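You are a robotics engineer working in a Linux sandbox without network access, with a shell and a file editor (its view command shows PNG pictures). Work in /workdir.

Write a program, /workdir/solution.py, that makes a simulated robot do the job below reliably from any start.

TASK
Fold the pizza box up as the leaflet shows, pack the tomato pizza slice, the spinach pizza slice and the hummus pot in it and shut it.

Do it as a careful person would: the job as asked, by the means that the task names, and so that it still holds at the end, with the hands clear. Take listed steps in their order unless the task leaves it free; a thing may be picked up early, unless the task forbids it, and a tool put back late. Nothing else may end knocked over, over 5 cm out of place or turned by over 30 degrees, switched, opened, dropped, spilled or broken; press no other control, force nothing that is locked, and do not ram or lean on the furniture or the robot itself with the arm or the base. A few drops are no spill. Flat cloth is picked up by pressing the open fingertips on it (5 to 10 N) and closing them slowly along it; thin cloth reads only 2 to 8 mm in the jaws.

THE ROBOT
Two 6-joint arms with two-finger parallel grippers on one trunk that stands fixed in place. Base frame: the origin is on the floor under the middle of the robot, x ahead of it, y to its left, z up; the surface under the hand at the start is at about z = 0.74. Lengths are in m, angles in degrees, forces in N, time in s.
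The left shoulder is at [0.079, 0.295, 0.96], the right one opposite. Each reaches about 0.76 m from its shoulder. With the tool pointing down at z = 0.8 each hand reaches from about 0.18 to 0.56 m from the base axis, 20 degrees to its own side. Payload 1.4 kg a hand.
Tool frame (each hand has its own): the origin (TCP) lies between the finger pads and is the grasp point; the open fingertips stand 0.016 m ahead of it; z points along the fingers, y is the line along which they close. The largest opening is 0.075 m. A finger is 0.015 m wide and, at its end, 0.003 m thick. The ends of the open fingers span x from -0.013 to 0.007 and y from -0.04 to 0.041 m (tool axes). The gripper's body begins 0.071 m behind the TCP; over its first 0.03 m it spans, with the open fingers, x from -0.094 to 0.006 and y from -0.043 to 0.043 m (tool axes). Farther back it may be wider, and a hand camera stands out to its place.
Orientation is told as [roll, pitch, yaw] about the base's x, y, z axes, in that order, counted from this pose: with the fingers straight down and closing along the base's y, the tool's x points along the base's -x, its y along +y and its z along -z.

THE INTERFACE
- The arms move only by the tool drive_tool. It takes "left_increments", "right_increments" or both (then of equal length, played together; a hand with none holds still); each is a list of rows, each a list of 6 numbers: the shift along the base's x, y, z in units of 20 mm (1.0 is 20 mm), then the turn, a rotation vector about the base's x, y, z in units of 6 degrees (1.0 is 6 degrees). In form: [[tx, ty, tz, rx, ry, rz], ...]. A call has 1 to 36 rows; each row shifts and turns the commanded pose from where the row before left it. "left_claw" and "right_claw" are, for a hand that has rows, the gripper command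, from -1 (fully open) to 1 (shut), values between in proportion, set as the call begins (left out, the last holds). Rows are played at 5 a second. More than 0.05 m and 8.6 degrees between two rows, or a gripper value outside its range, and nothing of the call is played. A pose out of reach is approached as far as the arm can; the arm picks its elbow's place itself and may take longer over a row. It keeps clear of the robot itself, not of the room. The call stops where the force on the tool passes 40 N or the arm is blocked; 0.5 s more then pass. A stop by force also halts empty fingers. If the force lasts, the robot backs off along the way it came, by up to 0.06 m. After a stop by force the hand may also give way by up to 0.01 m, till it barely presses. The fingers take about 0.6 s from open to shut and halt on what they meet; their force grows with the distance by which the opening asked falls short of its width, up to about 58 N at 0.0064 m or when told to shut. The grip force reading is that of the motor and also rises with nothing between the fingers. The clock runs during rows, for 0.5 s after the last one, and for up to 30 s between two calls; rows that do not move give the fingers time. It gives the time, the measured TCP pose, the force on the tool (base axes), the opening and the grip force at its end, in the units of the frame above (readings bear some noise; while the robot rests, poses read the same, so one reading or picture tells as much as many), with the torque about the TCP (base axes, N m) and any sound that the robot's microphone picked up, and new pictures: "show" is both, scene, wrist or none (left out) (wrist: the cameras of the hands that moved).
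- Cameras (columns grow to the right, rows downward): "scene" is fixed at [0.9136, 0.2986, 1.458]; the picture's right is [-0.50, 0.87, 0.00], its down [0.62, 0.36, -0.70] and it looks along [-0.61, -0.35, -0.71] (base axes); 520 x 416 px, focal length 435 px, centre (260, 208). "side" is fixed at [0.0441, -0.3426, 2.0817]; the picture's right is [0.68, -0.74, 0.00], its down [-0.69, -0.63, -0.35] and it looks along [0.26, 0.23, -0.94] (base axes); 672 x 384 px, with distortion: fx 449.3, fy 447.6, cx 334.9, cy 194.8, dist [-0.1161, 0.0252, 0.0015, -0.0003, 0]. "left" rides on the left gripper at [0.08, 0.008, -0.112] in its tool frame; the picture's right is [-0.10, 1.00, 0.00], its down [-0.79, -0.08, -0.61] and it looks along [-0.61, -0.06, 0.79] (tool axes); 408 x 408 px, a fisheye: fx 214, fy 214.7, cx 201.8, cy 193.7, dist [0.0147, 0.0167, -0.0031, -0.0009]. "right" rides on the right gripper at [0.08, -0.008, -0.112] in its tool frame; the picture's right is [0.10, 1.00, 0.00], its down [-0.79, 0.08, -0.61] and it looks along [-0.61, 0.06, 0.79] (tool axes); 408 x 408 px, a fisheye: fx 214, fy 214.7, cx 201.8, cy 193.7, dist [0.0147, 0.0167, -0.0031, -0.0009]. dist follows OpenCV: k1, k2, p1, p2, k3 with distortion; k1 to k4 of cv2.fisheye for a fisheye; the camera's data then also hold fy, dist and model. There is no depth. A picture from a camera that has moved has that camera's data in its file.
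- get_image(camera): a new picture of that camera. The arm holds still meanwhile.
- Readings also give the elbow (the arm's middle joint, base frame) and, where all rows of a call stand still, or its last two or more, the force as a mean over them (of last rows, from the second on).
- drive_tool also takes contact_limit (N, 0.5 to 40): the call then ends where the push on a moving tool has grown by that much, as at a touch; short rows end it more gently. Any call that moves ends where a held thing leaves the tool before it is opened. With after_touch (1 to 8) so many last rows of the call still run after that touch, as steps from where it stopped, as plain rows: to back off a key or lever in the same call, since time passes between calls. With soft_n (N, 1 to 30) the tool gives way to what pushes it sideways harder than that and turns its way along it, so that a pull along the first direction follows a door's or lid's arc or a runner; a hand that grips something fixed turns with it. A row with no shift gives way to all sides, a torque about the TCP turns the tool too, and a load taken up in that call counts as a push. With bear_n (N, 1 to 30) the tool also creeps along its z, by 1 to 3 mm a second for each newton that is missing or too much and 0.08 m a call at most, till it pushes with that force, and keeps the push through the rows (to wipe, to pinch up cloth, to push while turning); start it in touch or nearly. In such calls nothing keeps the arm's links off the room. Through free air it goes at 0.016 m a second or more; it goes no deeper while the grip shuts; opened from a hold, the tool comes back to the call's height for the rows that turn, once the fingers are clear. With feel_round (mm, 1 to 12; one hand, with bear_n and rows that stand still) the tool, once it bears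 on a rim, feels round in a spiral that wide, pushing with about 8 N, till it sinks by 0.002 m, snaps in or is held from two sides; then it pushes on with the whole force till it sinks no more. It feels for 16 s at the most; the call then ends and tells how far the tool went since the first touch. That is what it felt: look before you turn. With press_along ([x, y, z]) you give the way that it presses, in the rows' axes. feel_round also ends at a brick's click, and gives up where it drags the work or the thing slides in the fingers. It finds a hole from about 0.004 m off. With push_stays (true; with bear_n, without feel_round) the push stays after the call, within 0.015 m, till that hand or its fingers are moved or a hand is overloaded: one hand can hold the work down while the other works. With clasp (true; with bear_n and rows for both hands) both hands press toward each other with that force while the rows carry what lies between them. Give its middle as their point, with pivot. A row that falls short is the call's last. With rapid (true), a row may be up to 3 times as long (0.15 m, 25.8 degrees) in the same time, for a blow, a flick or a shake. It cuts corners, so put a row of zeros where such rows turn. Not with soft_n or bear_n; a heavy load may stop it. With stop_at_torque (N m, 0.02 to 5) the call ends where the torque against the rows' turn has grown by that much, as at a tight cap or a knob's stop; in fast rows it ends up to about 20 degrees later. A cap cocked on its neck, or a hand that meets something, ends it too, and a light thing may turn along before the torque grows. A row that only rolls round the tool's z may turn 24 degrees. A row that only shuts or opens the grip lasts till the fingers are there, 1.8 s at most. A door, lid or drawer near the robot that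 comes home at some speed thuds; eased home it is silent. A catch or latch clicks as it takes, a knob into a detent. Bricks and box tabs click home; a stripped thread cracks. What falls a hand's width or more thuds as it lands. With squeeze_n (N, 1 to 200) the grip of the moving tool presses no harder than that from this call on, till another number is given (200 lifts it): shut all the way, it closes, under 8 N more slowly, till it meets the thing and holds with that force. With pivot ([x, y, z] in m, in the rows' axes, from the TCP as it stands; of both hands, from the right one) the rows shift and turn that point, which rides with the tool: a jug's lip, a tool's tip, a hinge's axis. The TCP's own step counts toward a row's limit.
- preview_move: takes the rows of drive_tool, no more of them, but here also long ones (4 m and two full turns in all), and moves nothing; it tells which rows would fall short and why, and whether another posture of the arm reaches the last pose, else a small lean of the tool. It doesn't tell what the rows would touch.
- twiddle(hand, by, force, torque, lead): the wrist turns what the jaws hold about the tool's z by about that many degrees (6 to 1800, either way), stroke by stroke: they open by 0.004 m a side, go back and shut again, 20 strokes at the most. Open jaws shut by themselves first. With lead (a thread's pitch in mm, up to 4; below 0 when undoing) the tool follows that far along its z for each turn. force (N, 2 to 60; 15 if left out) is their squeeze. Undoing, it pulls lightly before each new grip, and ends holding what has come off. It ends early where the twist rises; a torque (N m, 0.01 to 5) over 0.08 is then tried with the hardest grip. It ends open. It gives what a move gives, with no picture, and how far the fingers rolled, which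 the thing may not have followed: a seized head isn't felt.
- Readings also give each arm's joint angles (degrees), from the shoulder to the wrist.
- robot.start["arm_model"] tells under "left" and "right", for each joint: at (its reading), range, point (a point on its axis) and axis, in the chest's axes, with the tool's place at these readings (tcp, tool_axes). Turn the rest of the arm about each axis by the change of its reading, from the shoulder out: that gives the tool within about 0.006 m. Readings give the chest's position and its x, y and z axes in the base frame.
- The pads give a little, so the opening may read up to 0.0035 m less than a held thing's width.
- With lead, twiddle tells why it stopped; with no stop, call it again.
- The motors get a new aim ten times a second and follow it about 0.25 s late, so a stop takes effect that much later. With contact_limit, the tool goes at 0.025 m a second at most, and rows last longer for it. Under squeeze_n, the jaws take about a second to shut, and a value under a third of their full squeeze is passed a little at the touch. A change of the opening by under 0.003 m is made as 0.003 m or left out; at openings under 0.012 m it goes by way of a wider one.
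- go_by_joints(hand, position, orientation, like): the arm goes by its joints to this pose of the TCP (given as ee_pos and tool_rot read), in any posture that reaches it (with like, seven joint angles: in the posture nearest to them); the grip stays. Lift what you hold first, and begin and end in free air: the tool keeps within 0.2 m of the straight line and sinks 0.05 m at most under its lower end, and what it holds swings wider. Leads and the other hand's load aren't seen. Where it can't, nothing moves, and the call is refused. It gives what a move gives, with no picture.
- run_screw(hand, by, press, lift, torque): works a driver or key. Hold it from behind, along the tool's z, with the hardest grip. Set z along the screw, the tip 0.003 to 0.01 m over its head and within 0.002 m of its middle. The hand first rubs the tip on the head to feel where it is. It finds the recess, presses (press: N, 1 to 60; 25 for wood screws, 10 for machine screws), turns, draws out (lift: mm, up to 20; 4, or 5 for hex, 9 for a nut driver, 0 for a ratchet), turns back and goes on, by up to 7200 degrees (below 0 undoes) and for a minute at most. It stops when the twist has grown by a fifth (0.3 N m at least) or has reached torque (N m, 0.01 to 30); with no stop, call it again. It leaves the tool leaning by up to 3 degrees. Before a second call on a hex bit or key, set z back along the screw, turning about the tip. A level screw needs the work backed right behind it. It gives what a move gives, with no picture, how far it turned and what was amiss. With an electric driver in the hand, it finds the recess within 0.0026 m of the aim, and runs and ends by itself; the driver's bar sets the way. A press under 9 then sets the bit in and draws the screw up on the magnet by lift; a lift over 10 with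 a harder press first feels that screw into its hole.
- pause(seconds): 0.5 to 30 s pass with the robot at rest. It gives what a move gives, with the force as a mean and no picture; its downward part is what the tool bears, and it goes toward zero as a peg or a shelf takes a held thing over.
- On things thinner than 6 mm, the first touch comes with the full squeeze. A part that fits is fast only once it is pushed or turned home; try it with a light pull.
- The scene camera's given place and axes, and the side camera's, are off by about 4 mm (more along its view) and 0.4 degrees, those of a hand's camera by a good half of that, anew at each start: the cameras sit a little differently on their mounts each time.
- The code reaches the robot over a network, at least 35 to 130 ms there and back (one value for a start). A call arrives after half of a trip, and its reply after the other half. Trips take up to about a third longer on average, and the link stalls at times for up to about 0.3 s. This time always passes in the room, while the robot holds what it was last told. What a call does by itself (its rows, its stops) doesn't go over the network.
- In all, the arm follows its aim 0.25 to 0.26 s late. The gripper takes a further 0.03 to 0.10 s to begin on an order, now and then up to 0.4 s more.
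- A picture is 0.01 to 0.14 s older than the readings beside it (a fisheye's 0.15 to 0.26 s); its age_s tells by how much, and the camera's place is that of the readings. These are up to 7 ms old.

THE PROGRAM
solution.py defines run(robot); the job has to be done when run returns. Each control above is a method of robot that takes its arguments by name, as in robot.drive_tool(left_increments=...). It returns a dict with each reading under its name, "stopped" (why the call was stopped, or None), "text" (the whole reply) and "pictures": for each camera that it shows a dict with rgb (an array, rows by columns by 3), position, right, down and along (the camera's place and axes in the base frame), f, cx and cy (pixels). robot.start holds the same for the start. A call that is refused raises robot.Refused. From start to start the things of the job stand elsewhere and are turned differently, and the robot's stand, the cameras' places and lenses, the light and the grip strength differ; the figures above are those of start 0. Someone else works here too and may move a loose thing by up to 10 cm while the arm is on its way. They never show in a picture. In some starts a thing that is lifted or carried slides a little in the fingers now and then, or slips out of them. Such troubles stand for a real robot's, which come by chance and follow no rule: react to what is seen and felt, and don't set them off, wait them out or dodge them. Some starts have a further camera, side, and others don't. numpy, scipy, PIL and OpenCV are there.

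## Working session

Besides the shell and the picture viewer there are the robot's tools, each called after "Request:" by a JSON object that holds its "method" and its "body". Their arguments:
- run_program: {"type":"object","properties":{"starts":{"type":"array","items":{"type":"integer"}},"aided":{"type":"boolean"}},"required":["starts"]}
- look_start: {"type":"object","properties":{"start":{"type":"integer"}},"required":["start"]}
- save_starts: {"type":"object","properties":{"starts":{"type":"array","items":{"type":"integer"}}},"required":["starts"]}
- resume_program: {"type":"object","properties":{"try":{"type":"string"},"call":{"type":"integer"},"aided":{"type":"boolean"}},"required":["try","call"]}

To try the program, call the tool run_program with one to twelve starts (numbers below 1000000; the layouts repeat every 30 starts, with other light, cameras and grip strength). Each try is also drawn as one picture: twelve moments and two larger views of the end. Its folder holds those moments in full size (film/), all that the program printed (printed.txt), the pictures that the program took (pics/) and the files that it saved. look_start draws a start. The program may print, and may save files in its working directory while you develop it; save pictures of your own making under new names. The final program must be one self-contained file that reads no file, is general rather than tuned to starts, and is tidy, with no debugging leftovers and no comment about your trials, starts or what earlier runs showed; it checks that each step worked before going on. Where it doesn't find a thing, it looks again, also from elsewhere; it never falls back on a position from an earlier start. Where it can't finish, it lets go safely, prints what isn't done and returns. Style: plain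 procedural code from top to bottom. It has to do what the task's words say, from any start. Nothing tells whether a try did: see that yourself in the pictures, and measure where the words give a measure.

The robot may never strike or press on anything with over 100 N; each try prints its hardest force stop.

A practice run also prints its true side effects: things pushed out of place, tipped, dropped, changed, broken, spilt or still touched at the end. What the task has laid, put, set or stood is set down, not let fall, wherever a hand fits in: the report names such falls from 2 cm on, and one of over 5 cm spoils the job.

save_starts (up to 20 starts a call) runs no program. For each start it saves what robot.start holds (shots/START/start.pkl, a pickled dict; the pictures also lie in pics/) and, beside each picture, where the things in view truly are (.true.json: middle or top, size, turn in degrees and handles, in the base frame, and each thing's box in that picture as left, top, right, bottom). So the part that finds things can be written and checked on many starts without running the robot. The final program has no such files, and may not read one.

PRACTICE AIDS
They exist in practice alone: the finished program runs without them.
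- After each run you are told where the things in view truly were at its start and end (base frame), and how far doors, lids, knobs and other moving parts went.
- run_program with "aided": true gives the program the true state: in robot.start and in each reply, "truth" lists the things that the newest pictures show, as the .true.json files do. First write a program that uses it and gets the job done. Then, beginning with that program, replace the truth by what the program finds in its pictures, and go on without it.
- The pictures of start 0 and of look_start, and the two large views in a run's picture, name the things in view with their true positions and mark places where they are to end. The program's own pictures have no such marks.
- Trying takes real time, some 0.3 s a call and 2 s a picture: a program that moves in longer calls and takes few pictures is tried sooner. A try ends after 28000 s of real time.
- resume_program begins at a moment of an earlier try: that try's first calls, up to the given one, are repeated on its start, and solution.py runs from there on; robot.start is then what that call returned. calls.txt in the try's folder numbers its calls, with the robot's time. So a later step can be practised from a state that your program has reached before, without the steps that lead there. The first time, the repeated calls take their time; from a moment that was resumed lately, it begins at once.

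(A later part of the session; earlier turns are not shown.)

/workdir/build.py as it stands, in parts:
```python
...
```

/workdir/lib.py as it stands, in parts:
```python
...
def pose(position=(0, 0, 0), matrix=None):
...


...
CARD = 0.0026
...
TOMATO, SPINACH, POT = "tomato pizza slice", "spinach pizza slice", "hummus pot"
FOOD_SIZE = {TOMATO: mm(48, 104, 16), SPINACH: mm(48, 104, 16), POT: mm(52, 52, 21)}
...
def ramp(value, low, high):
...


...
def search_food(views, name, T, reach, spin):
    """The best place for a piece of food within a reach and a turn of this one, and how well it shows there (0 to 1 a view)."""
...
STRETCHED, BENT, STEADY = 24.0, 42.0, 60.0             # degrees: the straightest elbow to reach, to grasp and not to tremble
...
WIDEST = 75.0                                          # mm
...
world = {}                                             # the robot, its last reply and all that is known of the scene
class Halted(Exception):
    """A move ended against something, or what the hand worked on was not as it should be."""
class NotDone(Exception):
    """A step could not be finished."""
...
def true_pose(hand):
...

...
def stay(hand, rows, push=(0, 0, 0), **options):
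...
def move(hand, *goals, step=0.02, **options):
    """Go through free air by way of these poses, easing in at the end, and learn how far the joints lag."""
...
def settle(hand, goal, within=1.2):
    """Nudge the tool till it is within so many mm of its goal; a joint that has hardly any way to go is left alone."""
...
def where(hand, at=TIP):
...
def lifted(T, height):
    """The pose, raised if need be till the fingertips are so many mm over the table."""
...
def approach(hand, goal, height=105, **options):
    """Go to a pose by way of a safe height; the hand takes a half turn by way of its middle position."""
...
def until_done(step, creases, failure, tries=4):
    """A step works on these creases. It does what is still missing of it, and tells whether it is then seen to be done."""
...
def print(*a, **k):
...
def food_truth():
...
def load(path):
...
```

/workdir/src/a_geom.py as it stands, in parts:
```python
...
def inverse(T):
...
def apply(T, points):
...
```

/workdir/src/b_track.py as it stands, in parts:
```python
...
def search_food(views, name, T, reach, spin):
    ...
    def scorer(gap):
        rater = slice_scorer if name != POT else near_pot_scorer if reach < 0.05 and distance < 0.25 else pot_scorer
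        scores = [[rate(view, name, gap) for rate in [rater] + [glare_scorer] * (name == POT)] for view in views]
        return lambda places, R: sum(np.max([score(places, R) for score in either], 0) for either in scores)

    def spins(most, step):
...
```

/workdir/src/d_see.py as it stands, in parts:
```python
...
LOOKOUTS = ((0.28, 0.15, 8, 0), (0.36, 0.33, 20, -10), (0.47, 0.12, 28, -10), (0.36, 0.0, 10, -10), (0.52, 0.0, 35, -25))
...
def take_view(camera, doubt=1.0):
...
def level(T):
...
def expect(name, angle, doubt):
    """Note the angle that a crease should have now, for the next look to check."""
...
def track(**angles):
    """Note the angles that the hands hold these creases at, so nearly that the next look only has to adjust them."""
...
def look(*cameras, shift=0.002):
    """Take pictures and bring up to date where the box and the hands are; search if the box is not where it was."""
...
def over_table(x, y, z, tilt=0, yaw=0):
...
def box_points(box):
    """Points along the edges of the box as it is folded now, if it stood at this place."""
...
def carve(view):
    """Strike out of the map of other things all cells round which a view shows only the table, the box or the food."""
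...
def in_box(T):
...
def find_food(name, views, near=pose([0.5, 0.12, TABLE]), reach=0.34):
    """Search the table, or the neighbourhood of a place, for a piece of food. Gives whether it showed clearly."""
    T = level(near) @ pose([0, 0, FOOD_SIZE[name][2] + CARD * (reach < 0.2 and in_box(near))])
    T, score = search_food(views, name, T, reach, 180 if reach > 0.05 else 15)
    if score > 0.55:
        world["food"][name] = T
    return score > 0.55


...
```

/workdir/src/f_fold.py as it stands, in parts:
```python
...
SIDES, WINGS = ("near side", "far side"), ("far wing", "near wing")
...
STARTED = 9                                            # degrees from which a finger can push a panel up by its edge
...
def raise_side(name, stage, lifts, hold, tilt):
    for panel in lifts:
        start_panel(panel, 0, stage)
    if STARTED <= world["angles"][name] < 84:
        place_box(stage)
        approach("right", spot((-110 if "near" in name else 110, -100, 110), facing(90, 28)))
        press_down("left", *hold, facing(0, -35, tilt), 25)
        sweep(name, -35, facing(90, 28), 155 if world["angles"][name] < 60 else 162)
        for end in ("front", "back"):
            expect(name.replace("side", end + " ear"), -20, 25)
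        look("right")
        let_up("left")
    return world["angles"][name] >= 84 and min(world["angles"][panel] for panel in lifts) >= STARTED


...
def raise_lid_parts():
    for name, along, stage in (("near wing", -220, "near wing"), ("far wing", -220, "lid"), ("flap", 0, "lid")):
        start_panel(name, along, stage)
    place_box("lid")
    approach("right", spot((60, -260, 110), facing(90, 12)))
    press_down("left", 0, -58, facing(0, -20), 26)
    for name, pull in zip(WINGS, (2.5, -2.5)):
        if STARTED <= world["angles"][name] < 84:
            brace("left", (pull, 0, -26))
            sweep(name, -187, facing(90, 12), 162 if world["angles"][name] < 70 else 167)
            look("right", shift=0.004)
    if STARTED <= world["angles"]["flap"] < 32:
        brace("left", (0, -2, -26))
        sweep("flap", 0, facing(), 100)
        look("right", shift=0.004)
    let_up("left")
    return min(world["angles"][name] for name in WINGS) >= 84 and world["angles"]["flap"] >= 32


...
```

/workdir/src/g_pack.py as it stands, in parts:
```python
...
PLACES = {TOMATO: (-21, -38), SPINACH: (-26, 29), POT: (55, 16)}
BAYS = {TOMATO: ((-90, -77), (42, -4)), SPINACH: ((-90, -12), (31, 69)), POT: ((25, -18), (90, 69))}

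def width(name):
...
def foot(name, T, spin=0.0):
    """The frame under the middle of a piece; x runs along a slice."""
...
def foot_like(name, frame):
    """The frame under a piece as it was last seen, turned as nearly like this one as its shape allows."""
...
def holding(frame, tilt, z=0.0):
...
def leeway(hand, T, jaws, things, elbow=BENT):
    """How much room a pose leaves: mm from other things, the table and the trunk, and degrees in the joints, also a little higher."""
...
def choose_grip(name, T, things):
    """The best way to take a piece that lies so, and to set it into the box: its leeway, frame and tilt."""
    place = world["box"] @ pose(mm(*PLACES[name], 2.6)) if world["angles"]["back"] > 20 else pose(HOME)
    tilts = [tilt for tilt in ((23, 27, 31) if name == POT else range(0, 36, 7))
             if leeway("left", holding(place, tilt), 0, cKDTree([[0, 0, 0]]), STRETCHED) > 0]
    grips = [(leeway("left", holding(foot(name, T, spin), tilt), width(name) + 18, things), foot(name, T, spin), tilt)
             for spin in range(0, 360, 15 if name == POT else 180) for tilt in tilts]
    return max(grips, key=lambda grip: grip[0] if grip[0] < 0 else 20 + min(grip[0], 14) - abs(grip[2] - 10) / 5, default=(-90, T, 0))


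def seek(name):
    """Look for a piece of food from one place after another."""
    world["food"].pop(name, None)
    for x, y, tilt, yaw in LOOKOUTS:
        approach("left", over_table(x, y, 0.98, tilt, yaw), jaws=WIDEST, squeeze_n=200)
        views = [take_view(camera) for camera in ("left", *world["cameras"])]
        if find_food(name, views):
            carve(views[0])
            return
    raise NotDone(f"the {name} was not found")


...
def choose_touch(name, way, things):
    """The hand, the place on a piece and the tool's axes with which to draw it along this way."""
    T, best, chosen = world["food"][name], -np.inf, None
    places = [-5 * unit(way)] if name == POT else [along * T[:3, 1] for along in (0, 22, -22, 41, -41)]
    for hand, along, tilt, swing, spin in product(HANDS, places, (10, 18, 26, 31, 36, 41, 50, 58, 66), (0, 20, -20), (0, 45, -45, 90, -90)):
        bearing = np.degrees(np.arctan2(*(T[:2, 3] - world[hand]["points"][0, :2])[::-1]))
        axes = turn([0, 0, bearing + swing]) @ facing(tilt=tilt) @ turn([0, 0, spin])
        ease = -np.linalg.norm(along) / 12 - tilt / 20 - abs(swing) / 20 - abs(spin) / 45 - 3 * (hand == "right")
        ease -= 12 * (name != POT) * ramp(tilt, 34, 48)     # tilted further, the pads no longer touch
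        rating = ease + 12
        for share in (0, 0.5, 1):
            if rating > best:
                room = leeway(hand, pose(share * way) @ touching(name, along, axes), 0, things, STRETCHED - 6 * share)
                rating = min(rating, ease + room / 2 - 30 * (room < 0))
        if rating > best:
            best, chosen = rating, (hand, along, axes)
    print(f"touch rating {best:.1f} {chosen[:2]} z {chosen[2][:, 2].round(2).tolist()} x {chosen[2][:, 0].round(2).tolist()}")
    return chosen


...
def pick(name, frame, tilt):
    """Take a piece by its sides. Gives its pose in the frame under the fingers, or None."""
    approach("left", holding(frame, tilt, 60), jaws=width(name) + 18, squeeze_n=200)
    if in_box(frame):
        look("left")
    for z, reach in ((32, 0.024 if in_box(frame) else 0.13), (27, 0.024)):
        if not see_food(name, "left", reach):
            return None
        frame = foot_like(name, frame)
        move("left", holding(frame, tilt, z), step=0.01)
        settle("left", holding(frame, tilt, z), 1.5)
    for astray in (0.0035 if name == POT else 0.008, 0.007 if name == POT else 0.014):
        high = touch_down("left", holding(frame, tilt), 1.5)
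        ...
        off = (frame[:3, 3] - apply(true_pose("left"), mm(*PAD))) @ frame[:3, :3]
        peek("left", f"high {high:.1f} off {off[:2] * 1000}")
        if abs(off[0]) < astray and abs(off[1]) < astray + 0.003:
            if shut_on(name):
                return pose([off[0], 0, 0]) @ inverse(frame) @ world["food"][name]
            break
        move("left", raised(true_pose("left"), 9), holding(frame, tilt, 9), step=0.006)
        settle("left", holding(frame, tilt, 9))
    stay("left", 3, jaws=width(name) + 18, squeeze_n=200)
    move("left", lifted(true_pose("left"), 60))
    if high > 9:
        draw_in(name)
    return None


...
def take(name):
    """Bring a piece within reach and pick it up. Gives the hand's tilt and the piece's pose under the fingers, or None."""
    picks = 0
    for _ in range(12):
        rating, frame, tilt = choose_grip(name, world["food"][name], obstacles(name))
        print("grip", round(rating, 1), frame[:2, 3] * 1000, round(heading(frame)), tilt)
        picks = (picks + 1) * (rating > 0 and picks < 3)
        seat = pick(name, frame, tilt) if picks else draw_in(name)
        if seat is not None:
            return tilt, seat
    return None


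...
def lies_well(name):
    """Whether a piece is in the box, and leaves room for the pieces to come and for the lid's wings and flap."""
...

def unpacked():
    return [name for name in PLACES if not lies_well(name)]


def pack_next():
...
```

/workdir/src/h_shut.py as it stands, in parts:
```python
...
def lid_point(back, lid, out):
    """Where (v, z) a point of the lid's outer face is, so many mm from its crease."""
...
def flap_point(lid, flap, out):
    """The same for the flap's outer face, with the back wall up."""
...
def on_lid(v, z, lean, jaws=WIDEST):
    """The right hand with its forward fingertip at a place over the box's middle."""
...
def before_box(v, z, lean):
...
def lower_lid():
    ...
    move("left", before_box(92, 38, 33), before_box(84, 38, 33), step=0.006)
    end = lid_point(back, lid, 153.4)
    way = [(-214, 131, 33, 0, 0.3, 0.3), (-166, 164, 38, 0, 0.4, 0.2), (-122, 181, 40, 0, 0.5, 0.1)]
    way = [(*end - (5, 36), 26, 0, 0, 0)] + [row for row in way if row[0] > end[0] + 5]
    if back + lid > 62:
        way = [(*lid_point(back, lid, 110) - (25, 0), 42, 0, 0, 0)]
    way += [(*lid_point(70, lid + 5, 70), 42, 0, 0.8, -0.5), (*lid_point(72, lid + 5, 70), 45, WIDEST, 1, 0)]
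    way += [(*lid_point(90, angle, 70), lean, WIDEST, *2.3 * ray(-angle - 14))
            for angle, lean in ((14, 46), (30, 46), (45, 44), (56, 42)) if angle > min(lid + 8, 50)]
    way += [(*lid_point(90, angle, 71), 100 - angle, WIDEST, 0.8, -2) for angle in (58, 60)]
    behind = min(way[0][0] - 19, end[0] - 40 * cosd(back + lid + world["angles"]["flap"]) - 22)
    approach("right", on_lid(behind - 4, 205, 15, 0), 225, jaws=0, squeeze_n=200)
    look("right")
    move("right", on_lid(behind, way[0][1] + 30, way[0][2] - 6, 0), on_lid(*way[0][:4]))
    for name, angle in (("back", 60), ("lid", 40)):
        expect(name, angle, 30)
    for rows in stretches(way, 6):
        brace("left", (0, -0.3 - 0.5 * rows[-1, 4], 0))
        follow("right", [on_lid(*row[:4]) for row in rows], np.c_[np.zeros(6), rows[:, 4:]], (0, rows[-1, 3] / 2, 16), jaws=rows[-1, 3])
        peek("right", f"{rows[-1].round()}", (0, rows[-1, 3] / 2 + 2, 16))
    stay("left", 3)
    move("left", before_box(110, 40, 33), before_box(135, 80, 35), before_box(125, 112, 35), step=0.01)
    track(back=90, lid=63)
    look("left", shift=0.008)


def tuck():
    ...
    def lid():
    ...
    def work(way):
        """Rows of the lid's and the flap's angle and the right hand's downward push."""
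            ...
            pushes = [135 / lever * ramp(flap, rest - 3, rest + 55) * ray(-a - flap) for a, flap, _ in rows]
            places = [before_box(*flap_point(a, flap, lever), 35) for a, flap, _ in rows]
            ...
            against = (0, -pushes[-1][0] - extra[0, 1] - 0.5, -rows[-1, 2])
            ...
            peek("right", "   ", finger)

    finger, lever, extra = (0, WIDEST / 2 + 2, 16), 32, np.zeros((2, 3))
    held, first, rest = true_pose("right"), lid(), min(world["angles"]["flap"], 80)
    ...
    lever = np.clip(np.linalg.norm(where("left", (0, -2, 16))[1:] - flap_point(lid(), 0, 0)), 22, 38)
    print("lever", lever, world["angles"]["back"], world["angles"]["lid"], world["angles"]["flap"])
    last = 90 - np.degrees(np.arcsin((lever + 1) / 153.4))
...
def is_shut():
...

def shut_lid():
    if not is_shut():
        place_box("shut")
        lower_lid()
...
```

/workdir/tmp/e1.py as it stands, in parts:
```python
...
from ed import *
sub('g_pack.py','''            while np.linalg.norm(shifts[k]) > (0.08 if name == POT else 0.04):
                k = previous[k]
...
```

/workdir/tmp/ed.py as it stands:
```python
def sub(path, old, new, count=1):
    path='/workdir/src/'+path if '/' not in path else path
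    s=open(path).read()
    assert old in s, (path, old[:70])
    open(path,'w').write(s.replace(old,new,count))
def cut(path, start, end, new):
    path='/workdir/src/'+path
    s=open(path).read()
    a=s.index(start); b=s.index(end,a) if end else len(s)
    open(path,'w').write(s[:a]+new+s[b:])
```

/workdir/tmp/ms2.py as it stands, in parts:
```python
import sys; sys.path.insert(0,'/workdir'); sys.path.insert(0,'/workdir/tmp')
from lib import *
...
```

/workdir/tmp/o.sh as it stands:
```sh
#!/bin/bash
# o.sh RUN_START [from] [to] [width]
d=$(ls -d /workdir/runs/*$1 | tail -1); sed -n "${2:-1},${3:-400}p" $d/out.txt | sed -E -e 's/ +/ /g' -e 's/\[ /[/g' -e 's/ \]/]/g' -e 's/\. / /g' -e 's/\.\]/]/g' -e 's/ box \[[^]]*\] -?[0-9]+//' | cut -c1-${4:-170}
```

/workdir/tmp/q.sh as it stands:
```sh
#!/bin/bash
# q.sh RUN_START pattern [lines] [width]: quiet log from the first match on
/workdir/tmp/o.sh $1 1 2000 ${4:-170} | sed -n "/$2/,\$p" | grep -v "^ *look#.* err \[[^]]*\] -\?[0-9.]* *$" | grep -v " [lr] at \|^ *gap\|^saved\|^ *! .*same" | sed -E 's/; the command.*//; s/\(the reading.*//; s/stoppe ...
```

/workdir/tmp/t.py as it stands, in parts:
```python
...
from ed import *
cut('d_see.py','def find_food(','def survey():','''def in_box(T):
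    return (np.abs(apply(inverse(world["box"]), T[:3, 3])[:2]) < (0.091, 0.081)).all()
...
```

```bash
cd /workdir; python3 - <<'EOF'
import sys; sys.path.insert(0,'/workdir/tmp')
from ed import *
# A
sub('g_pack.py', '''        ease -= 12 * (name != POT) * ramp(tilt, 34, 48)     # tilted further, the pads no longer touch
''', '''        ease -= 12 * (name != POT) * ramp(tilt, 34, 48) + 25 * (tilt > 45 and abs(spin) < 90)     # tilted so, the pads no longer touch
''')
# B
sub('g_pack.py', '''    """Look for a piece of food from one place after another."""
    world["food"].pop(name, None)
    for x, y, tilt, yaw in LOOKOUTS:
        approach("left", over_table(x, y, 0.98, tilt, yaw), jaws=WIDEST, squeeze_n=200)
        views = [take_view(camera) for camera in ("left", *world["cameras"])]
        if find_food(name, views):
            carve(views[0])
            return
    raise NotDone(f"the {name} was not found")
''', '''    """Look for a piece of food from one place after another, till several views agree on it."""
    views = []
    world["food"].pop(name, None)
    for x, y, tilt, yaw in LOOKOUTS:
        approach("left", over_table(x, y, 0.98, tilt, yaw), jaws=WIDEST, squeeze_n=200)
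        views.append(take_view("left"))
        if find_food(name, views + [take_view(camera) for camera in world["cameras"]]) > 1.2:
            break
    if name not in world["food"]:
        raise NotDone(f"the {name} was not found")
    for view in views:
        carve(view)
''')
sub('d_see.py', '''Gives whether it showed clearly."""
    T = level(near) @ pose([0, 0, FOOD_SIZE[name][2] + CARD * (reach < 0.2 and in_box(near))])
    T, score = search_food(views, name, T, reach, 180 if reach > 0.05 else 15)
    if score > 0.55:
        world["food"][name] = T
    return score > 0.55
''', '''Gives how clearly it showed, or 0."""
    T = level(near) @ pose([0, 0, FOOD_SIZE[name][2] + CARD * (reach < 0.2 and in_box(near))])
    T, score = search_food(views, name, T, reach, 180 if reach > 0.05 else 15, cKDTree(box_points(world["box"]) * [1, 1, 0]))
    if score < 0.55:
        return 0.0
    world["food"][name] = T
    return score
''')
EOF
grep -n "search_food\|find_food" src/*.py | grep -v "^src/dev" | cut -c1-160; cat tmp/wings.py | head -30
```

```text
src/b_track.py:408:def search_food(views, name, T, reach, spin):
src/d_see.py:260:def find_food(name, views, near=pose([0.5, 0.12, TABLE]), reach=0.34):
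src/d_see.py:263:    T, score = search_food(views, name, T, reach, 180 if reach > 0.05 else 15, cKDTree(box_points(world["box"]) * [1, 1, 0]))
src/d_see.py:285:        find_food(name, [view for view in views if view["camera"] != "right"])
src/g_pack.py:57:        if find_food(name, views + [take_view(camera) for camera in world["cameras"]]) > 1.2:
src/g_pack.py:68:    if not any(find_food(name, [view], before, r) for r in sorted({reach, 0.13})):
src/g_pack.py:76:        find_food(name, [view], world["food"][name], 0.032)
src/g_pack.py:184:        find_food(name, [take_view("left")], world["food"][name], 0.024)
src/g_pack.py:270:    T, score = search_food(views[:1], name, frame @ seat, 0.024, 0)
src/g_pack.py:359:            if any(find_food(name, views, T, reach) for reach in (0.024, 0.1)) and in_box(world["food"][name]):
import sys,glob,pickle,re
sys.path.insert(0,'/workdir')
for d in sorted(glob.glob('/workdir/runs/'+sys.argv[1])):
    fs=sorted(glob.glob(d+'/*_raise_lid_parts.pkl')); gs=sorted(glob.glob(d+'/*_shut_lid.pkl')); hs=sorted(glob.glob(d+'/*_pack_next.pkl'))
    if not fs: continue
    out=[]
    for f in (fs[-1:],hs[-1:],gs[:1]):
        if f:
            s=pickle.load(open(f[0],'rb')); a=s['angles']; out.append(f"{a['near wing']:.0f},{a['far wing']:.0f} ({s['world']['angles']['near wing']:.0f},{s['world']['angles']['far wing']:.0f}) b{a['back']:.0f} l{a['lid']:.0f} f{a['flap']:.0f}")
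    o=open(d+'/out.txt').read()
    o=o[o.index('> raise_lid_parts'):]
    print(d.split('/')[-1],' | '.join(out), re.findall(r'swept to (\d+)',o))
```

```bash
cd /workdir; head -12 src/a_geom.py; python3 - <<'EOF'
import sys; sys.path.insert(0,'/workdir/tmp')
from ed import *
sub('g_pack.py', 'for camera in world["cameras"]]) > 1.2:', 'for camera in world["cameras"]]) > 1:')
sub('d_see.py', ', cKDTree(box_points(world["box"]) * [1, 1, 0]))', ', off_the_card)')
sub('d_see.py', '''def find_food(''', '''def off_the_card(places):
    """Which of these places lie beside the box, or on its floor between the walls."""
    hull = ConvexHull(box_points(world["box"])[:, :2]).equations
    within = (np.abs(apply(inverse(world["box"]), places)[:, :2]) < (0.072, 0.06)).all(1) & (world["angles"]["back"] > 20)
    return (places[:, :2] @ hull[:, :2].T + hull[:, 2] > 0).any(1) | within


def find_food(''')
sub('b_track.py', 'def search_food(views, name, T, reach, spin):', 'def search_food(views, name, T, reach, spin, possible=lambda places: True):')
sub('b_track.py', '''        return lambda places, R: sum(np.max([score(places, R) for score in either], 0) for either in scores)
''', '''        return lambda places, R: possible(places[:, 0]) * sum(np.max([score(places, R) for score in either], 0) for either in scores)
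''')
EOF
grep -n "import" src/a_geom.py; python3 tmp/wings.py '11[47]_start*' | cut -c1-150
```

```text
import re
from contextlib import suppress
from itertools import product

import numpy as np
import cv2
from scipy.optimize import lsq_linear
from scipy.sparse.csgraph import dijkstra
from scipy.spatial import cKDTree
from scipy.spatial.transform import Rotation


1:import re
2:from contextlib import suppress
3:from itertools import product
5:import numpy as np
6:import cv2
7:from scipy.optimize import lsq_linear
8:from scipy.sparse.csgraph import dijkstra
9:from scipy.spatial import cKDTree
10:from scipy.spatial.transform import Rotation
114_start0 94,90 (93,94) b0 l-0 f50 | 94,90 (93,93) b38 l-0 f44 | 93,90 (95,92) b87 l85 f92 ['166', '165', '101']
114_start1 94,85 (93,88) b0 l-0 f48 | 94,85 (94,87) b39 l-0 f46 | 93,88 (94,84) b87 l86 f91 ['164', '168', '98']
114_start16 91,89 (92,92) b0 l-0 f49 | 91,89 (92,91) b35 l-1 f48 | 90,89 (91,91) b88 l95 f85 ['166', '164', '99']
114_start18 92,91 (92,93) b0 l-0 f50 | 92,91 (92,92) b36 l-0 f45 | 92,90 (91,92) b87 l85 f92 ['164', '164', '99']
114_start19 85,93 (86,95) b0 l-0 f59 | 85,93 (86,94) b39 l-0 f45 | 88,90 (84,95) b88 l95 f85 ['175', '164', '122']
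114_start2 94,92 (95,94) b0 l-0 f48 | 94,92 (94,95) b32 l2 f45 | 94,90 (91,92) b18 l2 f70 ['169', '167', '99']
114_start20 93,88 (92,90) b0 l-0 f51 | 93,88 (92,90) b40 l-0 f43 | 92,88 (92,88) b88 l95 f85 ['165', '166', '99']
114_start23 96,93 (96,95) b0 l-0 f52 | 96,93 (93,94) b40 l-0 f44 | 95,92 (93,93) b88 l95 f85 ['167', '167', '103']
114_start3 91,91 (93,93) b0 l-0 f52 | 91,91 (89,94) b34 l-1 f45 ['167', '164', '103']
114_start6 94,94 (96,96) b0 l-0 f52 | 94,94 (94,96) b37 l3 f45 | 94,91 (94,96) b88 l95 f85 ['174', '166', '101']
114_start7 93,89 (94,91) b0 l-0 f51 | 93,89 (92,91) b35 l20 f37 | 92,89 (91,91) b87 l92 f88 ['166', '163', '99']
117_start10 90,92 (96,95) b0 l-0 f50 | 90,92 (90,94) b38 l-0 f46 | 90,91 (88,93) b87 l93 f87 ['168', '163', '100']
117_start11 92,82 (93,85) b0 l-0 f52 | 92,82 (89,82) b33 l2 f44 ['163', '163', '103']
117_start12 89,86 (91,88) b0 l-0 f54 | 89,86 (89,88) b37 l-1 f45 | 88,86 (87,88) b52 l50 f52 ['161', '160', '108']
117_start13 88,92 (91,95) b0 l-0 f50 | 77,92 (79,94) b26 l-2 f44 | 77,92 (77,94) b44 l20 f44 ['169', '162', '98']
117_start14 90,91 (92,93) b0 l-0 f51 | 90,91 (87,93) b38 l-0 f45 | 90,90 (90,92) b88 l95 f85 ['165', '161', '102']
117_start15 90,91 (91,94) b0 l-0 f49 | 90,91 (90,94) b39 l3 f44 | 90,91 (91,92) b88 l95 f85 ['167', '162', '100']
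117_start17 87,92 (88,94) b0 l-0 f52 | 87,92 (87,94) b39 l-0 f44 | 88,91 (83,92) b88 l95 f85 ['168', '161', '99']
117_start21 93,86 (94,88) b0 l-0 f53 | 93,86 (94,87) b38 l-0 f43 | 92,88 (92,87) b88 l94 f85 ['161', '163', '101']
117_start4 92,90 (91,92) b0 l-0 f50 | 92,90 (91,92) b35 l-1 f44 | 91,90 (93,92) b88 l95 f85 ['162', '162', '100']
117_start5 86,83 (87,85) b0 l-0 f50 | 86,82 (81,79) b34 l-1 f44 ['161', '160', '101']
117_start8 94,90 (93,92) b0 l-0 f53 | 94,90 (94,92) b38 l-0 f44 | 93,89 (93,91) b88 l95 f85 ['164', '165', '102']
117_start9 91,87 (93,89) b0 l-0 f48 | 91,87 (91,89) b34 l4 f46 | 90,88 (90,88) b88 l95 f85 ['161', '162', '98']
```

```bash
cd /workdir; python3 - <<'EOF'
import sys; sys.path.insert(0,'/workdir/tmp')
from ed import *
sub('a_geom.py', 'from scipy.spatial import cKDTree', 'from scipy.spatial import ConvexHull, cKDTree')
# pieces in the box
sub('g_pack.py', '''BAYS = {''', '''NOTHING = cKDTree([[0, 0, 0]])
BAYS = {''')
sub('g_pack.py', '''             if leeway("left", holding(place, tilt), 0, cKDTree([[0, 0, 0]]), STRETCHED) > 0]
    grips = [(leeway("left", holding(foot(name, T, spin), tilt), width(name) + 18, things), foot(name, T, spin), tilt)
             for spin in range(0, 360, 15 if name == POT else 180) for tilt in tilts]
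''', '''             if leeway("left", holding(place, tilt), 0, NOTHING, STRETCHED) > 0]
    frames = [foot(name, T, spin) for spin in range(0, 360, 15 if name == POT else 180)]
    if in_box(T):
        frames, things = [foot_like(name, world["box"])], NOTHING
    grips = [(leeway("left", holding(frame, tilt), width(name) + 18, things), frame, tilt) for frame in frames for tilt in tilts]
''')
sub('g_pack.py', '''    approach("left", holding(frame, tilt, 60), jaws=width(name) + 18, squeeze_n=200)
    if in_box(frame):
''', '''    jaws = width(name) + (12 if in_box(frame) else 18)
    approach("left", holding(frame, tilt, 60), jaws=jaws, squeeze_n=200)
    if in_box(frame):
''')
sub('g_pack.py', '''    stay("left", 3, jaws=width(name) + 18, squeeze_n=200)
    move("left", lifted(true_pose("left"), 60))
    if high > 9:
''', '''    stay("left", 3, jaws=jaws, squeeze_n=200)
    move("left", lifted(true_pose("left"), 65))
    if high > 9 and not in_box(frame):
''')
sub('g_pack.py', '''        picks = (picks + 1) * (rating > 0 and picks < 3)
''', '''        picks = (picks + 1) * (rating > 0 and picks < 3)
        if not picks and in_box(world["food"][name]):
            break
''')
sub('g_pack.py', '''def unpacked():
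    return [name for name in PLACES if not lies_well(name)]
''', '''def unpacked():
    """The pieces that are not in the box, and those in it that are still worth setting right."""
    return [name for name in PLACES if name not in world["packed"] or not lies_well(name) and world["attempts"].count(name) < 3]
''')
# wings
sub('f_fold.py', 'if STARTED <= world["angles"][name] < 84:', 'if STARTED <= world["angles"][name] < 86:')
sub('f_fold.py', '162 if world["angles"][name] < 70 else 167', '163 if world["angles"][name] < 70 else 168')
sub('f_fold.py', 'for name in WINGS) >= 84 and', 'for name in WINGS) >= 85.5 and')
# lid
sub('h_shut.py', '''for angle, lean in ((14, 46), (30, 46), (45, 44), (56, 42)) if angle > min(lid + 8, 50)]
''', '''for angle, lean in ((14, 46), (30, 46), (45, 44), (56, 42)) if angle > lid + 8]
    if lid > 35:                                       # a lid bent this far would not take the wall along; the rear finger does
        way = [(lid_point(back, lid, 55)[0] - 28, 92, 46, WIDEST, 0, 0), (-75, 92, 46, WIDEST, 1, -0.5), (-48, 92, 44, WIDEST, 1.2, -1)]
''')
sub('h_shut.py', '''    approach("right", on_lid(behind - 4, 205, 15, 0), 225, jaws=0, squeeze_n=200)
    look("right")
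    move("right", on_lid(behind, way[0][1] + 30, way[0][2] - 6, 0), on_lid(*way[0][:4]))
''', '''    jaws = way[0][3]
    approach("right", on_lid(behind - 4, 205, 15, jaws), 225, jaws=jaws, squeeze_n=200)
    look("right")
    move("right", on_lid(behind, way[0][1] + 30, way[0][2] - 6, jaws), on_lid(*way[0][:4]))
''')
sub('h_shut.py', '''    track(back=90, lid=63)
    look("left", shift=0.008)
''', '''    v, z = where("right", (0, WIDEST / 2 + 2, 16))[1:] - lid_point(90, 60, 0)
    felt = np.degrees(np.arctan2(v, z))
    print("felt", felt)
    if felt < 51:
        raise Halted("the lid does not go down")
    track(back=90, lid=felt + 2)
    look("left", shift=0.008)
''')
cut('h_shut.py', '''    finger, lever, extra = (0, WIDEST / 2 + 2, 16), 32''', '''    print("lever"''', '''    finger, held, first = (0, WIDEST / 2 + 2, 16), true_pose("right"), lid()
    for tries_left in (2, 1, 0):
        angle, rest, lever, extra = lid(), min(world["angles"]["flap"], 80), 31, np.zeros((2, 3))
        move("left", before_box(*flap_point(angle, rest - 12, lever), 35), step=0.008)
        settle("left", before_box(*flap_point(angle, rest - 10, lever), 35))
        work([(angle, flap, 1.2) for flap in np.linspace(rest - 10, 108, 8)])
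        track(back=88, lid=angle + 6)
        expect("flap", 98, 25)
        look("left", shift=0.004)
        lever = np.clip(np.linalg.norm(where("left", (0, -2, 16))[1:] - flap_point(lid(), 0, 0)), 22, 38)
        if lever < 35 or not tries_left:               # a fingertip at the flap's very end could not lead it below the wall's top
            break
        print("again", lever)
        work([(lid(), flap, 1.2) for flap in (95, 75, 55)])
        move("left", before_box(125, 112, 35), step=0.01)
        track(back=90, lid=first)
        expect("flap", 58, 20)
        look("left", shift=0.004)
''')
sub('h_shut.py', '''def shut_lid():
    if not is_shut():
''', '''def shut_lid():
    if world["angles"]["back"] + world["angles"]["lid"] < 150:
''')
EOF
sed -n '/^def tuck/,/^    print("lever"/p' src/h_shut.py | tail -22; grep saved runs/117_start12/out.txt | tail -4; grep saved runs/117_start11/out.txt | sed -n 7,9p; grep saved runs/117_start13/out.txt | sed -n 8,9p
```

```text
            peek("left", f"{rows[-1].round()} want {flap_point(*rows[-1, :2], lever)}", (0, -2, 16))
            peek("right", "   ", finger)

    finger, held, first = (0, WIDEST / 2 + 2, 16), true_pose("right"), lid()
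    for tries_left in (2, 1, 0):
        angle, rest, lever, extra = lid(), min(world["angles"]["flap"], 80), 31, np.zeros((2, 3))
        move("left", before_box(*flap_point(angle, rest - 12, lever), 35), step=0.008)
        settle("left", before_box(*flap_point(angle, rest - 10, lever), 35))
        work([(angle, flap, 1.2) for flap in np.linspace(rest - 10, 108, 8)])
        track(back=88, lid=angle + 6)
        expect("flap", 98, 25)
        look("left", shift=0.004)
        lever = np.clip(np.linalg.norm(where("left", (0, -2, 16))[1:] - flap_point(lid(), 0, 0)), 22, 38)
        if lever < 35 or not tries_left:               # a fingertip at the flap's very end could not lead it below the wall's top
            break
        print("again", lever)
        work([(lid(), flap, 1.2) for flap in (95, 75, 55)])
        move("left", before_box(125, 112, 35), step=0.01)
        track(back=90, lid=first)
        expect("flap", 58, 20)
        look("left", shift=0.004)
    print("lever", lever, world["angles"]["back"], world["angles"]["lid"], world["angles"]["flap"])
saved 11_shut_lid at call 830 t 1520.6
saved 12_shut_lid at call 901 t 1650.8
saved 13_shut_lid at call 965 t 1771.3
saved 14_shut_lid at call 1030 t 1892.1
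saved 07_stand_back at call 546 t 1052.4
saved 08_pack_next at call 586 t 1127.7
saved 09_pack_next at call 625 t 1195.6
saved 08_raise_lid_parts at call 676 t 1254.8
saved 09_stand_back at call 707 t 1319.1
```

```bash
cd /workdir; ./build.py - <<'EOF'
import glob
s = [p for p in ('117_start12/11_shut_lid', '117_start11/07_stand_back') if abs(pickle.load(open('/workdir/runs/' + p + '.pkl', 'rb'))['world']['reply']['t'] - world['robot'].start['t']) < 30][0]
load(s)
try:
    until_done(shut_lid, ("back", "lid", "flap"), "lid", 2)
    print("ALL DONE", food_truth())
except NotDone as e:
    print("NOT DONE", e)
EOF
```

```text
2440 lines
```

Request:
{"method": "resume_program", "body": {"try": "117_start12", "call": 830, "aided": true}}

```text
start 12: the program ran to its end; ended at 1624 s after 64 calls; force stops 0; side effects: none; picture: runs/118_start12/film.png
truly, at the start (base frame, m): pizza box middle [0.511, -0.16, 0.741], turned 159.0 degrees; tomato pizza slice middle [0.342, 0.173, 0.748], turned 49.0 degrees; pizza box inside top [0.511, -0.162, 0.743], turned 159.0 degrees; spinach pizza slice middle [0.495, 0.155, 0.748], turned -18.0 degrees; hummus pot middle [0.624, 0.238, 0.75], turned -23.0 degrees; small flame crown middle [0.298, 0.462, 0.75], turned -90.0 degrees; pizza box right side middle [0.403, -0.119, 0.741], turned to 0.0 degrees (shut 90.0, open 0.0); enamel ring middle [0.408, 0.427, 0.747], turned -90.0 degrees; pizza box right back ear middle [0.365, -0.218, 0.741], turned to 0.0 degrees (shut 90.0, open 0.0); burner body middle [0.463, 0.63, 0.788], turned -90.0 degrees; small enamel disc middle [0.298, 0.39, 0.747], turned -90.0 degrees; pizza box right front ear middle [0.441, -0.019, 0.741], turned to -0.0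 degrees (shut 90.0, open 0.0); pan support middle [0.409, 0.294, 0.781], turned 90.0 degrees; pizza box right lid wing middle [0.337, -0.319, 0.741], turned to 0.0 degrees (shut 90.0, open 0.0); pan support middle [0.453, 0.294, 0.781], turned 90.0 degrees; pizza box back wall middle [0.473, -0.26, 0.741], turned to -0.0 degrees (shut 90.0, open 0.0)
truly, at the end (base frame, m): pizza box wall top middle [0.371, 0.059, 0.79], turned to 93.0 degrees (shut 90.0, open 0.0); pizza box front wall middle [0.371, 0.063, 0.766], turned to 89.4 degrees (shut 90.0, open 0.0); pizza box inner wall middle [0.372, 0.056, 0.766], turned to 86.2 degrees (shut 90.0, open 0.0); pizza box lid flap middle [0.372, 0.051, 0.764], turned to 85.2 degrees (shut 90.0, open 0.0); pizza box lid middle [0.381, -0.025, 0.787], turned to 94.5 degrees (shut 90.0, open 0.0); pizza box right side middle [0.289, -0.029, 0.766], turned to 89.6 degrees (shut 90.0, open 0.0); pizza box right lid wing middle [0.293, -0.033, 0.768], turned to 87.9 degrees (shut 90.0, open 0.0); pizza box left lid wing middle [0.467, -0.013, 0.768], turned to 87.9 degrees (shut 90.0, open 0.0); pizza box left side middle [0.471, -0.009, 0.766], turned to 89.6 degrees (shut 90.0, open 0.0); pizza box back wall middle [0.389, -0.101, 0.766], turned to 87.9 degrees (shut 90.0, open 0.0); pan support middle [0.409, 0.294, 0.781], turned 90.0 degrees; pan support middle [0.453, 0.294, 0.781], turned 90.0 degrees; pan support middle [0.497, 0.294, 0.781], turned 90.0 degrees; drying block middle [0.475, 0.308, 0.752], turned -90.0 degrees; pan support middle [0.541, 0.294, 0.781], turned 90.0 degrees; small enamel disc middle [0.298, 0.39, 0.747], turned -90.0 degrees
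truly, parts that move: pizza box right side turns from 90 (shut) to 0 (open) degrees: 0 at the start, 0 to 151 on the way, 89.6 at the end; pizza box right back ear turns from 90 (shut) to 0 (open) degrees: 0 at the start, -44.5 to 160.6 on the way, 89.5 at the end; pizza box right front ear turns from 90 (shut) to 0 (open) degrees: -0 at the start, -44.6 to 160.6 on the way, 89.6 at the end; pizza box right lid wing turns from 90 (shut) to 0 (open) degrees: 0 at the start, 0 to 160.1 on the way, 87.9 at the end; pizza box back wall turns from 90 (shut) to 0 (open) degrees: -0 at the start, -1.1 to 90.5 on the way, 87.9 at the end; pizza box lid turns from 90 (shut) to 0 (open) degrees: 0 at the start, -0.8 to 94.5 on the way, 94.5 at the end; pizza box lid flap turns from 90 (shut) to 0 (open) degrees: 0 at the start, 0 to 111.5 on the way, 85.2 at the end; pizza box left lid wing turns from 90 (shut) to 0 (open) degrees: 0 at the start, 0 to 157.9 on the way, 87.9 at the end
```

Request:
{"method": "resume_program", "body": {"try": "117_start11", "call": 546, "aided": true}}

```text
start 11: the program ran to its end; ended at 1257 s after 107 calls; force stops 0; side effects: none; picture: runs/119_start11/film.png
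truly, at the start (base frame, m): pizza box middle [0.367, -0.184, 0.741], turned -171.0 degrees; tomato pizza slice middle [0.42, 0.155, 0.748], turned -94.0 degrees; pizza box inside top [0.367, -0.186, 0.743], turned -171.0 degrees; spinach pizza slice middle [0.541, 0.013, 0.748], turned 45.0 degrees; hummus pot middle [0.601, 0.128, 0.75], turned -99.0 degrees; small flame crown middle [0.298, 0.412, 0.75], turned -90.0 degrees; pizza box right side middle [0.252, -0.203, 0.741], turned to 0.0 degrees (shut 90.0, open 0.0); small enamel disc middle [0.298, 0.34, 0.747], turned -90.0 degrees; pizza box right front ear middle [0.235, -0.096, 0.741], turned to -0.0 degrees (shut 90.0, open 0.0); pizza box front wall middle [0.35, -0.079, 0.741], turned to -0.0 degrees (shut 90.0, open 0.0); enamel ring middle [0.408, 0.377, 0.747], turned -90.0 degrees; pizza box wall top middle [0.345, -0.052, 0.741], turned to -0.0 degrees (shut 90.0, open 0.0); pizza box right back ear middle [0.269, -0.307, 0.741], turned to 0.0 degrees (shut 90.0, open 0.0); pizza box inner wall middle [0.341, -0.025, 0.741], turned to 0.0 degrees (shut 90.0, open 0.0); pizza box back wall middle [0.383, -0.289, 0.741], turned to -0.0 degrees (shut 90.0, open 0.0); pan support middle [0.409, 0.244, 0.781], turned 90.0 degrees
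truly, at the end (base frame, m): pizza box middle [0.379, 0.096, 0.741], turned 173.0 degrees; tomato pizza slice middle [0.421, 0.202, 0.748], turned -94.0 degrees; pizza box inside top [0.378, 0.094, 0.743], turned 173.0 degrees; spinach pizza slice middle [0.541, 0.013, 0.748], turned 45.0 degrees; hummus pot middle [0.601, 0.128, 0.75], turned -99.0 degrees; pizza box right lid wing middle [0.277, -0.023, 0.857], turned to 91.8 degrees (shut 90.0, open 0.0); pizza box lid flap middle [0.358, -0.073, 0.935], turned to 44.8 degrees (shut 90.0, open 0.0); pizza box right side middle [0.287, 0.107, 0.766], turned to 89.3 degrees (shut 90.0, open 0.0); pizza box wall top middle [0.388, 0.174, 0.79], turned to 90.9 degrees (shut 90.0, open 0.0); pizza box lid middle [0.361, -0.05, 0.847], turned to 20.8 degrees (shut 90.0, open 0.0); pizza box right back ear middle [0.305, 0.024, 0.766], turned to 86.0 degrees (shut 90.0, open 0.0); pizza box inner wall middle [0.388, 0.17, 0.766], turned to 88.2 degrees (shut 90.0, open 0.0); pizza box front wall middle [0.389, 0.177, 0.766], turned to 89.4 degrees (shut 90.0, open 0.0); pan support middle [0.409, 0.244, 0.781], turned 90.0 degrees; pizza box left lid wing middle [0.453, -0.045, 0.857], turned to 77.9 degrees (shut 90.0, open 0.0); pizza box back wall middle [0.367, -0.002, 0.759], turned to 45.4 degrees (shut 90.0, open 0.0)
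truly, parts that move: pizza box right side turns from 90 (shut) to 0 (open) degrees: 0 at the start, 0 to 150.2 on the way, 89.3 at the end; pizza box right front ear turns from 90 (shut) to 0 (open) degrees: -0 at the start, -41.3 to 160.3 on the way, 89.6 at the end; pizza box front wall turns from 90 (shut) to 0 (open) degrees: -0 at the start, -3.2 to 90.9 on the way, 89.4 at the end; pizza box wall top turns from 90 (shut) to 0 (open) degrees: -0 at the start, -4.1 to 98.1 on the way, 90.9 at the end; pizza box right back ear turns from 90 (shut) to 0 (open) degrees: 0 at the start, -41.2 to 160.7 on the way, 86 at the end; pizza box inner wall turns from 90 (shut) to 0 (open) degrees: 0 at the start, 0 to 109.9 on the way, 88.2 at the end; pizza box back wall turns from 90 (shut) to 0 (open) degrees: -0 at the start, -1.2 to 90.6 on the way, 45.4 at the end; pizza box right lid wing turns from 90 (shut) to 0 (open) degrees: 0 at the start, 0 to 162.6 on the way, 91.8 at the end
```

```bash
cd /workdir && ls && wc -l src/*.py && cat tmp/all.txt && tmp/q.sh 119_start11 "felt|again|lever|Halt|lid" 40 200 2>/dev/null | head -40
```

```text
build.py
final.py
lib.py
old
pics
runs
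shots
solution.py
src
start0
tmp
   163 src/a_geom.py
   424 src/b_track.py
   367 src/c_arm.py
   299 src/d_see.py
   243 src/dev.py
   176 src/e_place.py
   415 src/f_fold.py
   404 src/g_pack.py
   131 src/h_shut.py
    68 src/i_main.py
  2690 total
try:
    survey()
    until_done(raise_near_side, SIDES[:1], "near side")
    until_done(raise_far_side, SIDES[1:], "far side")
    until_done(fold_ears, EARS, "ears")
    until_done(fold_front, ("front", "top", "inner"), "front")
    until_done(raise_lid_parts, (*WINGS, "flap"), "lid parts")
    until_done(stand_back, ("back", "lid", "flap"), "back")
    until_done(pack_next, (), "pack", 12)
    print(food_truth())
    until_done(shut_lid, ("back", "lid", "flap"), "lid")
    print("ALL DONE", food_truth())
except NotDone as e:
    print("NOT DONE", e)
clear_hands()
```

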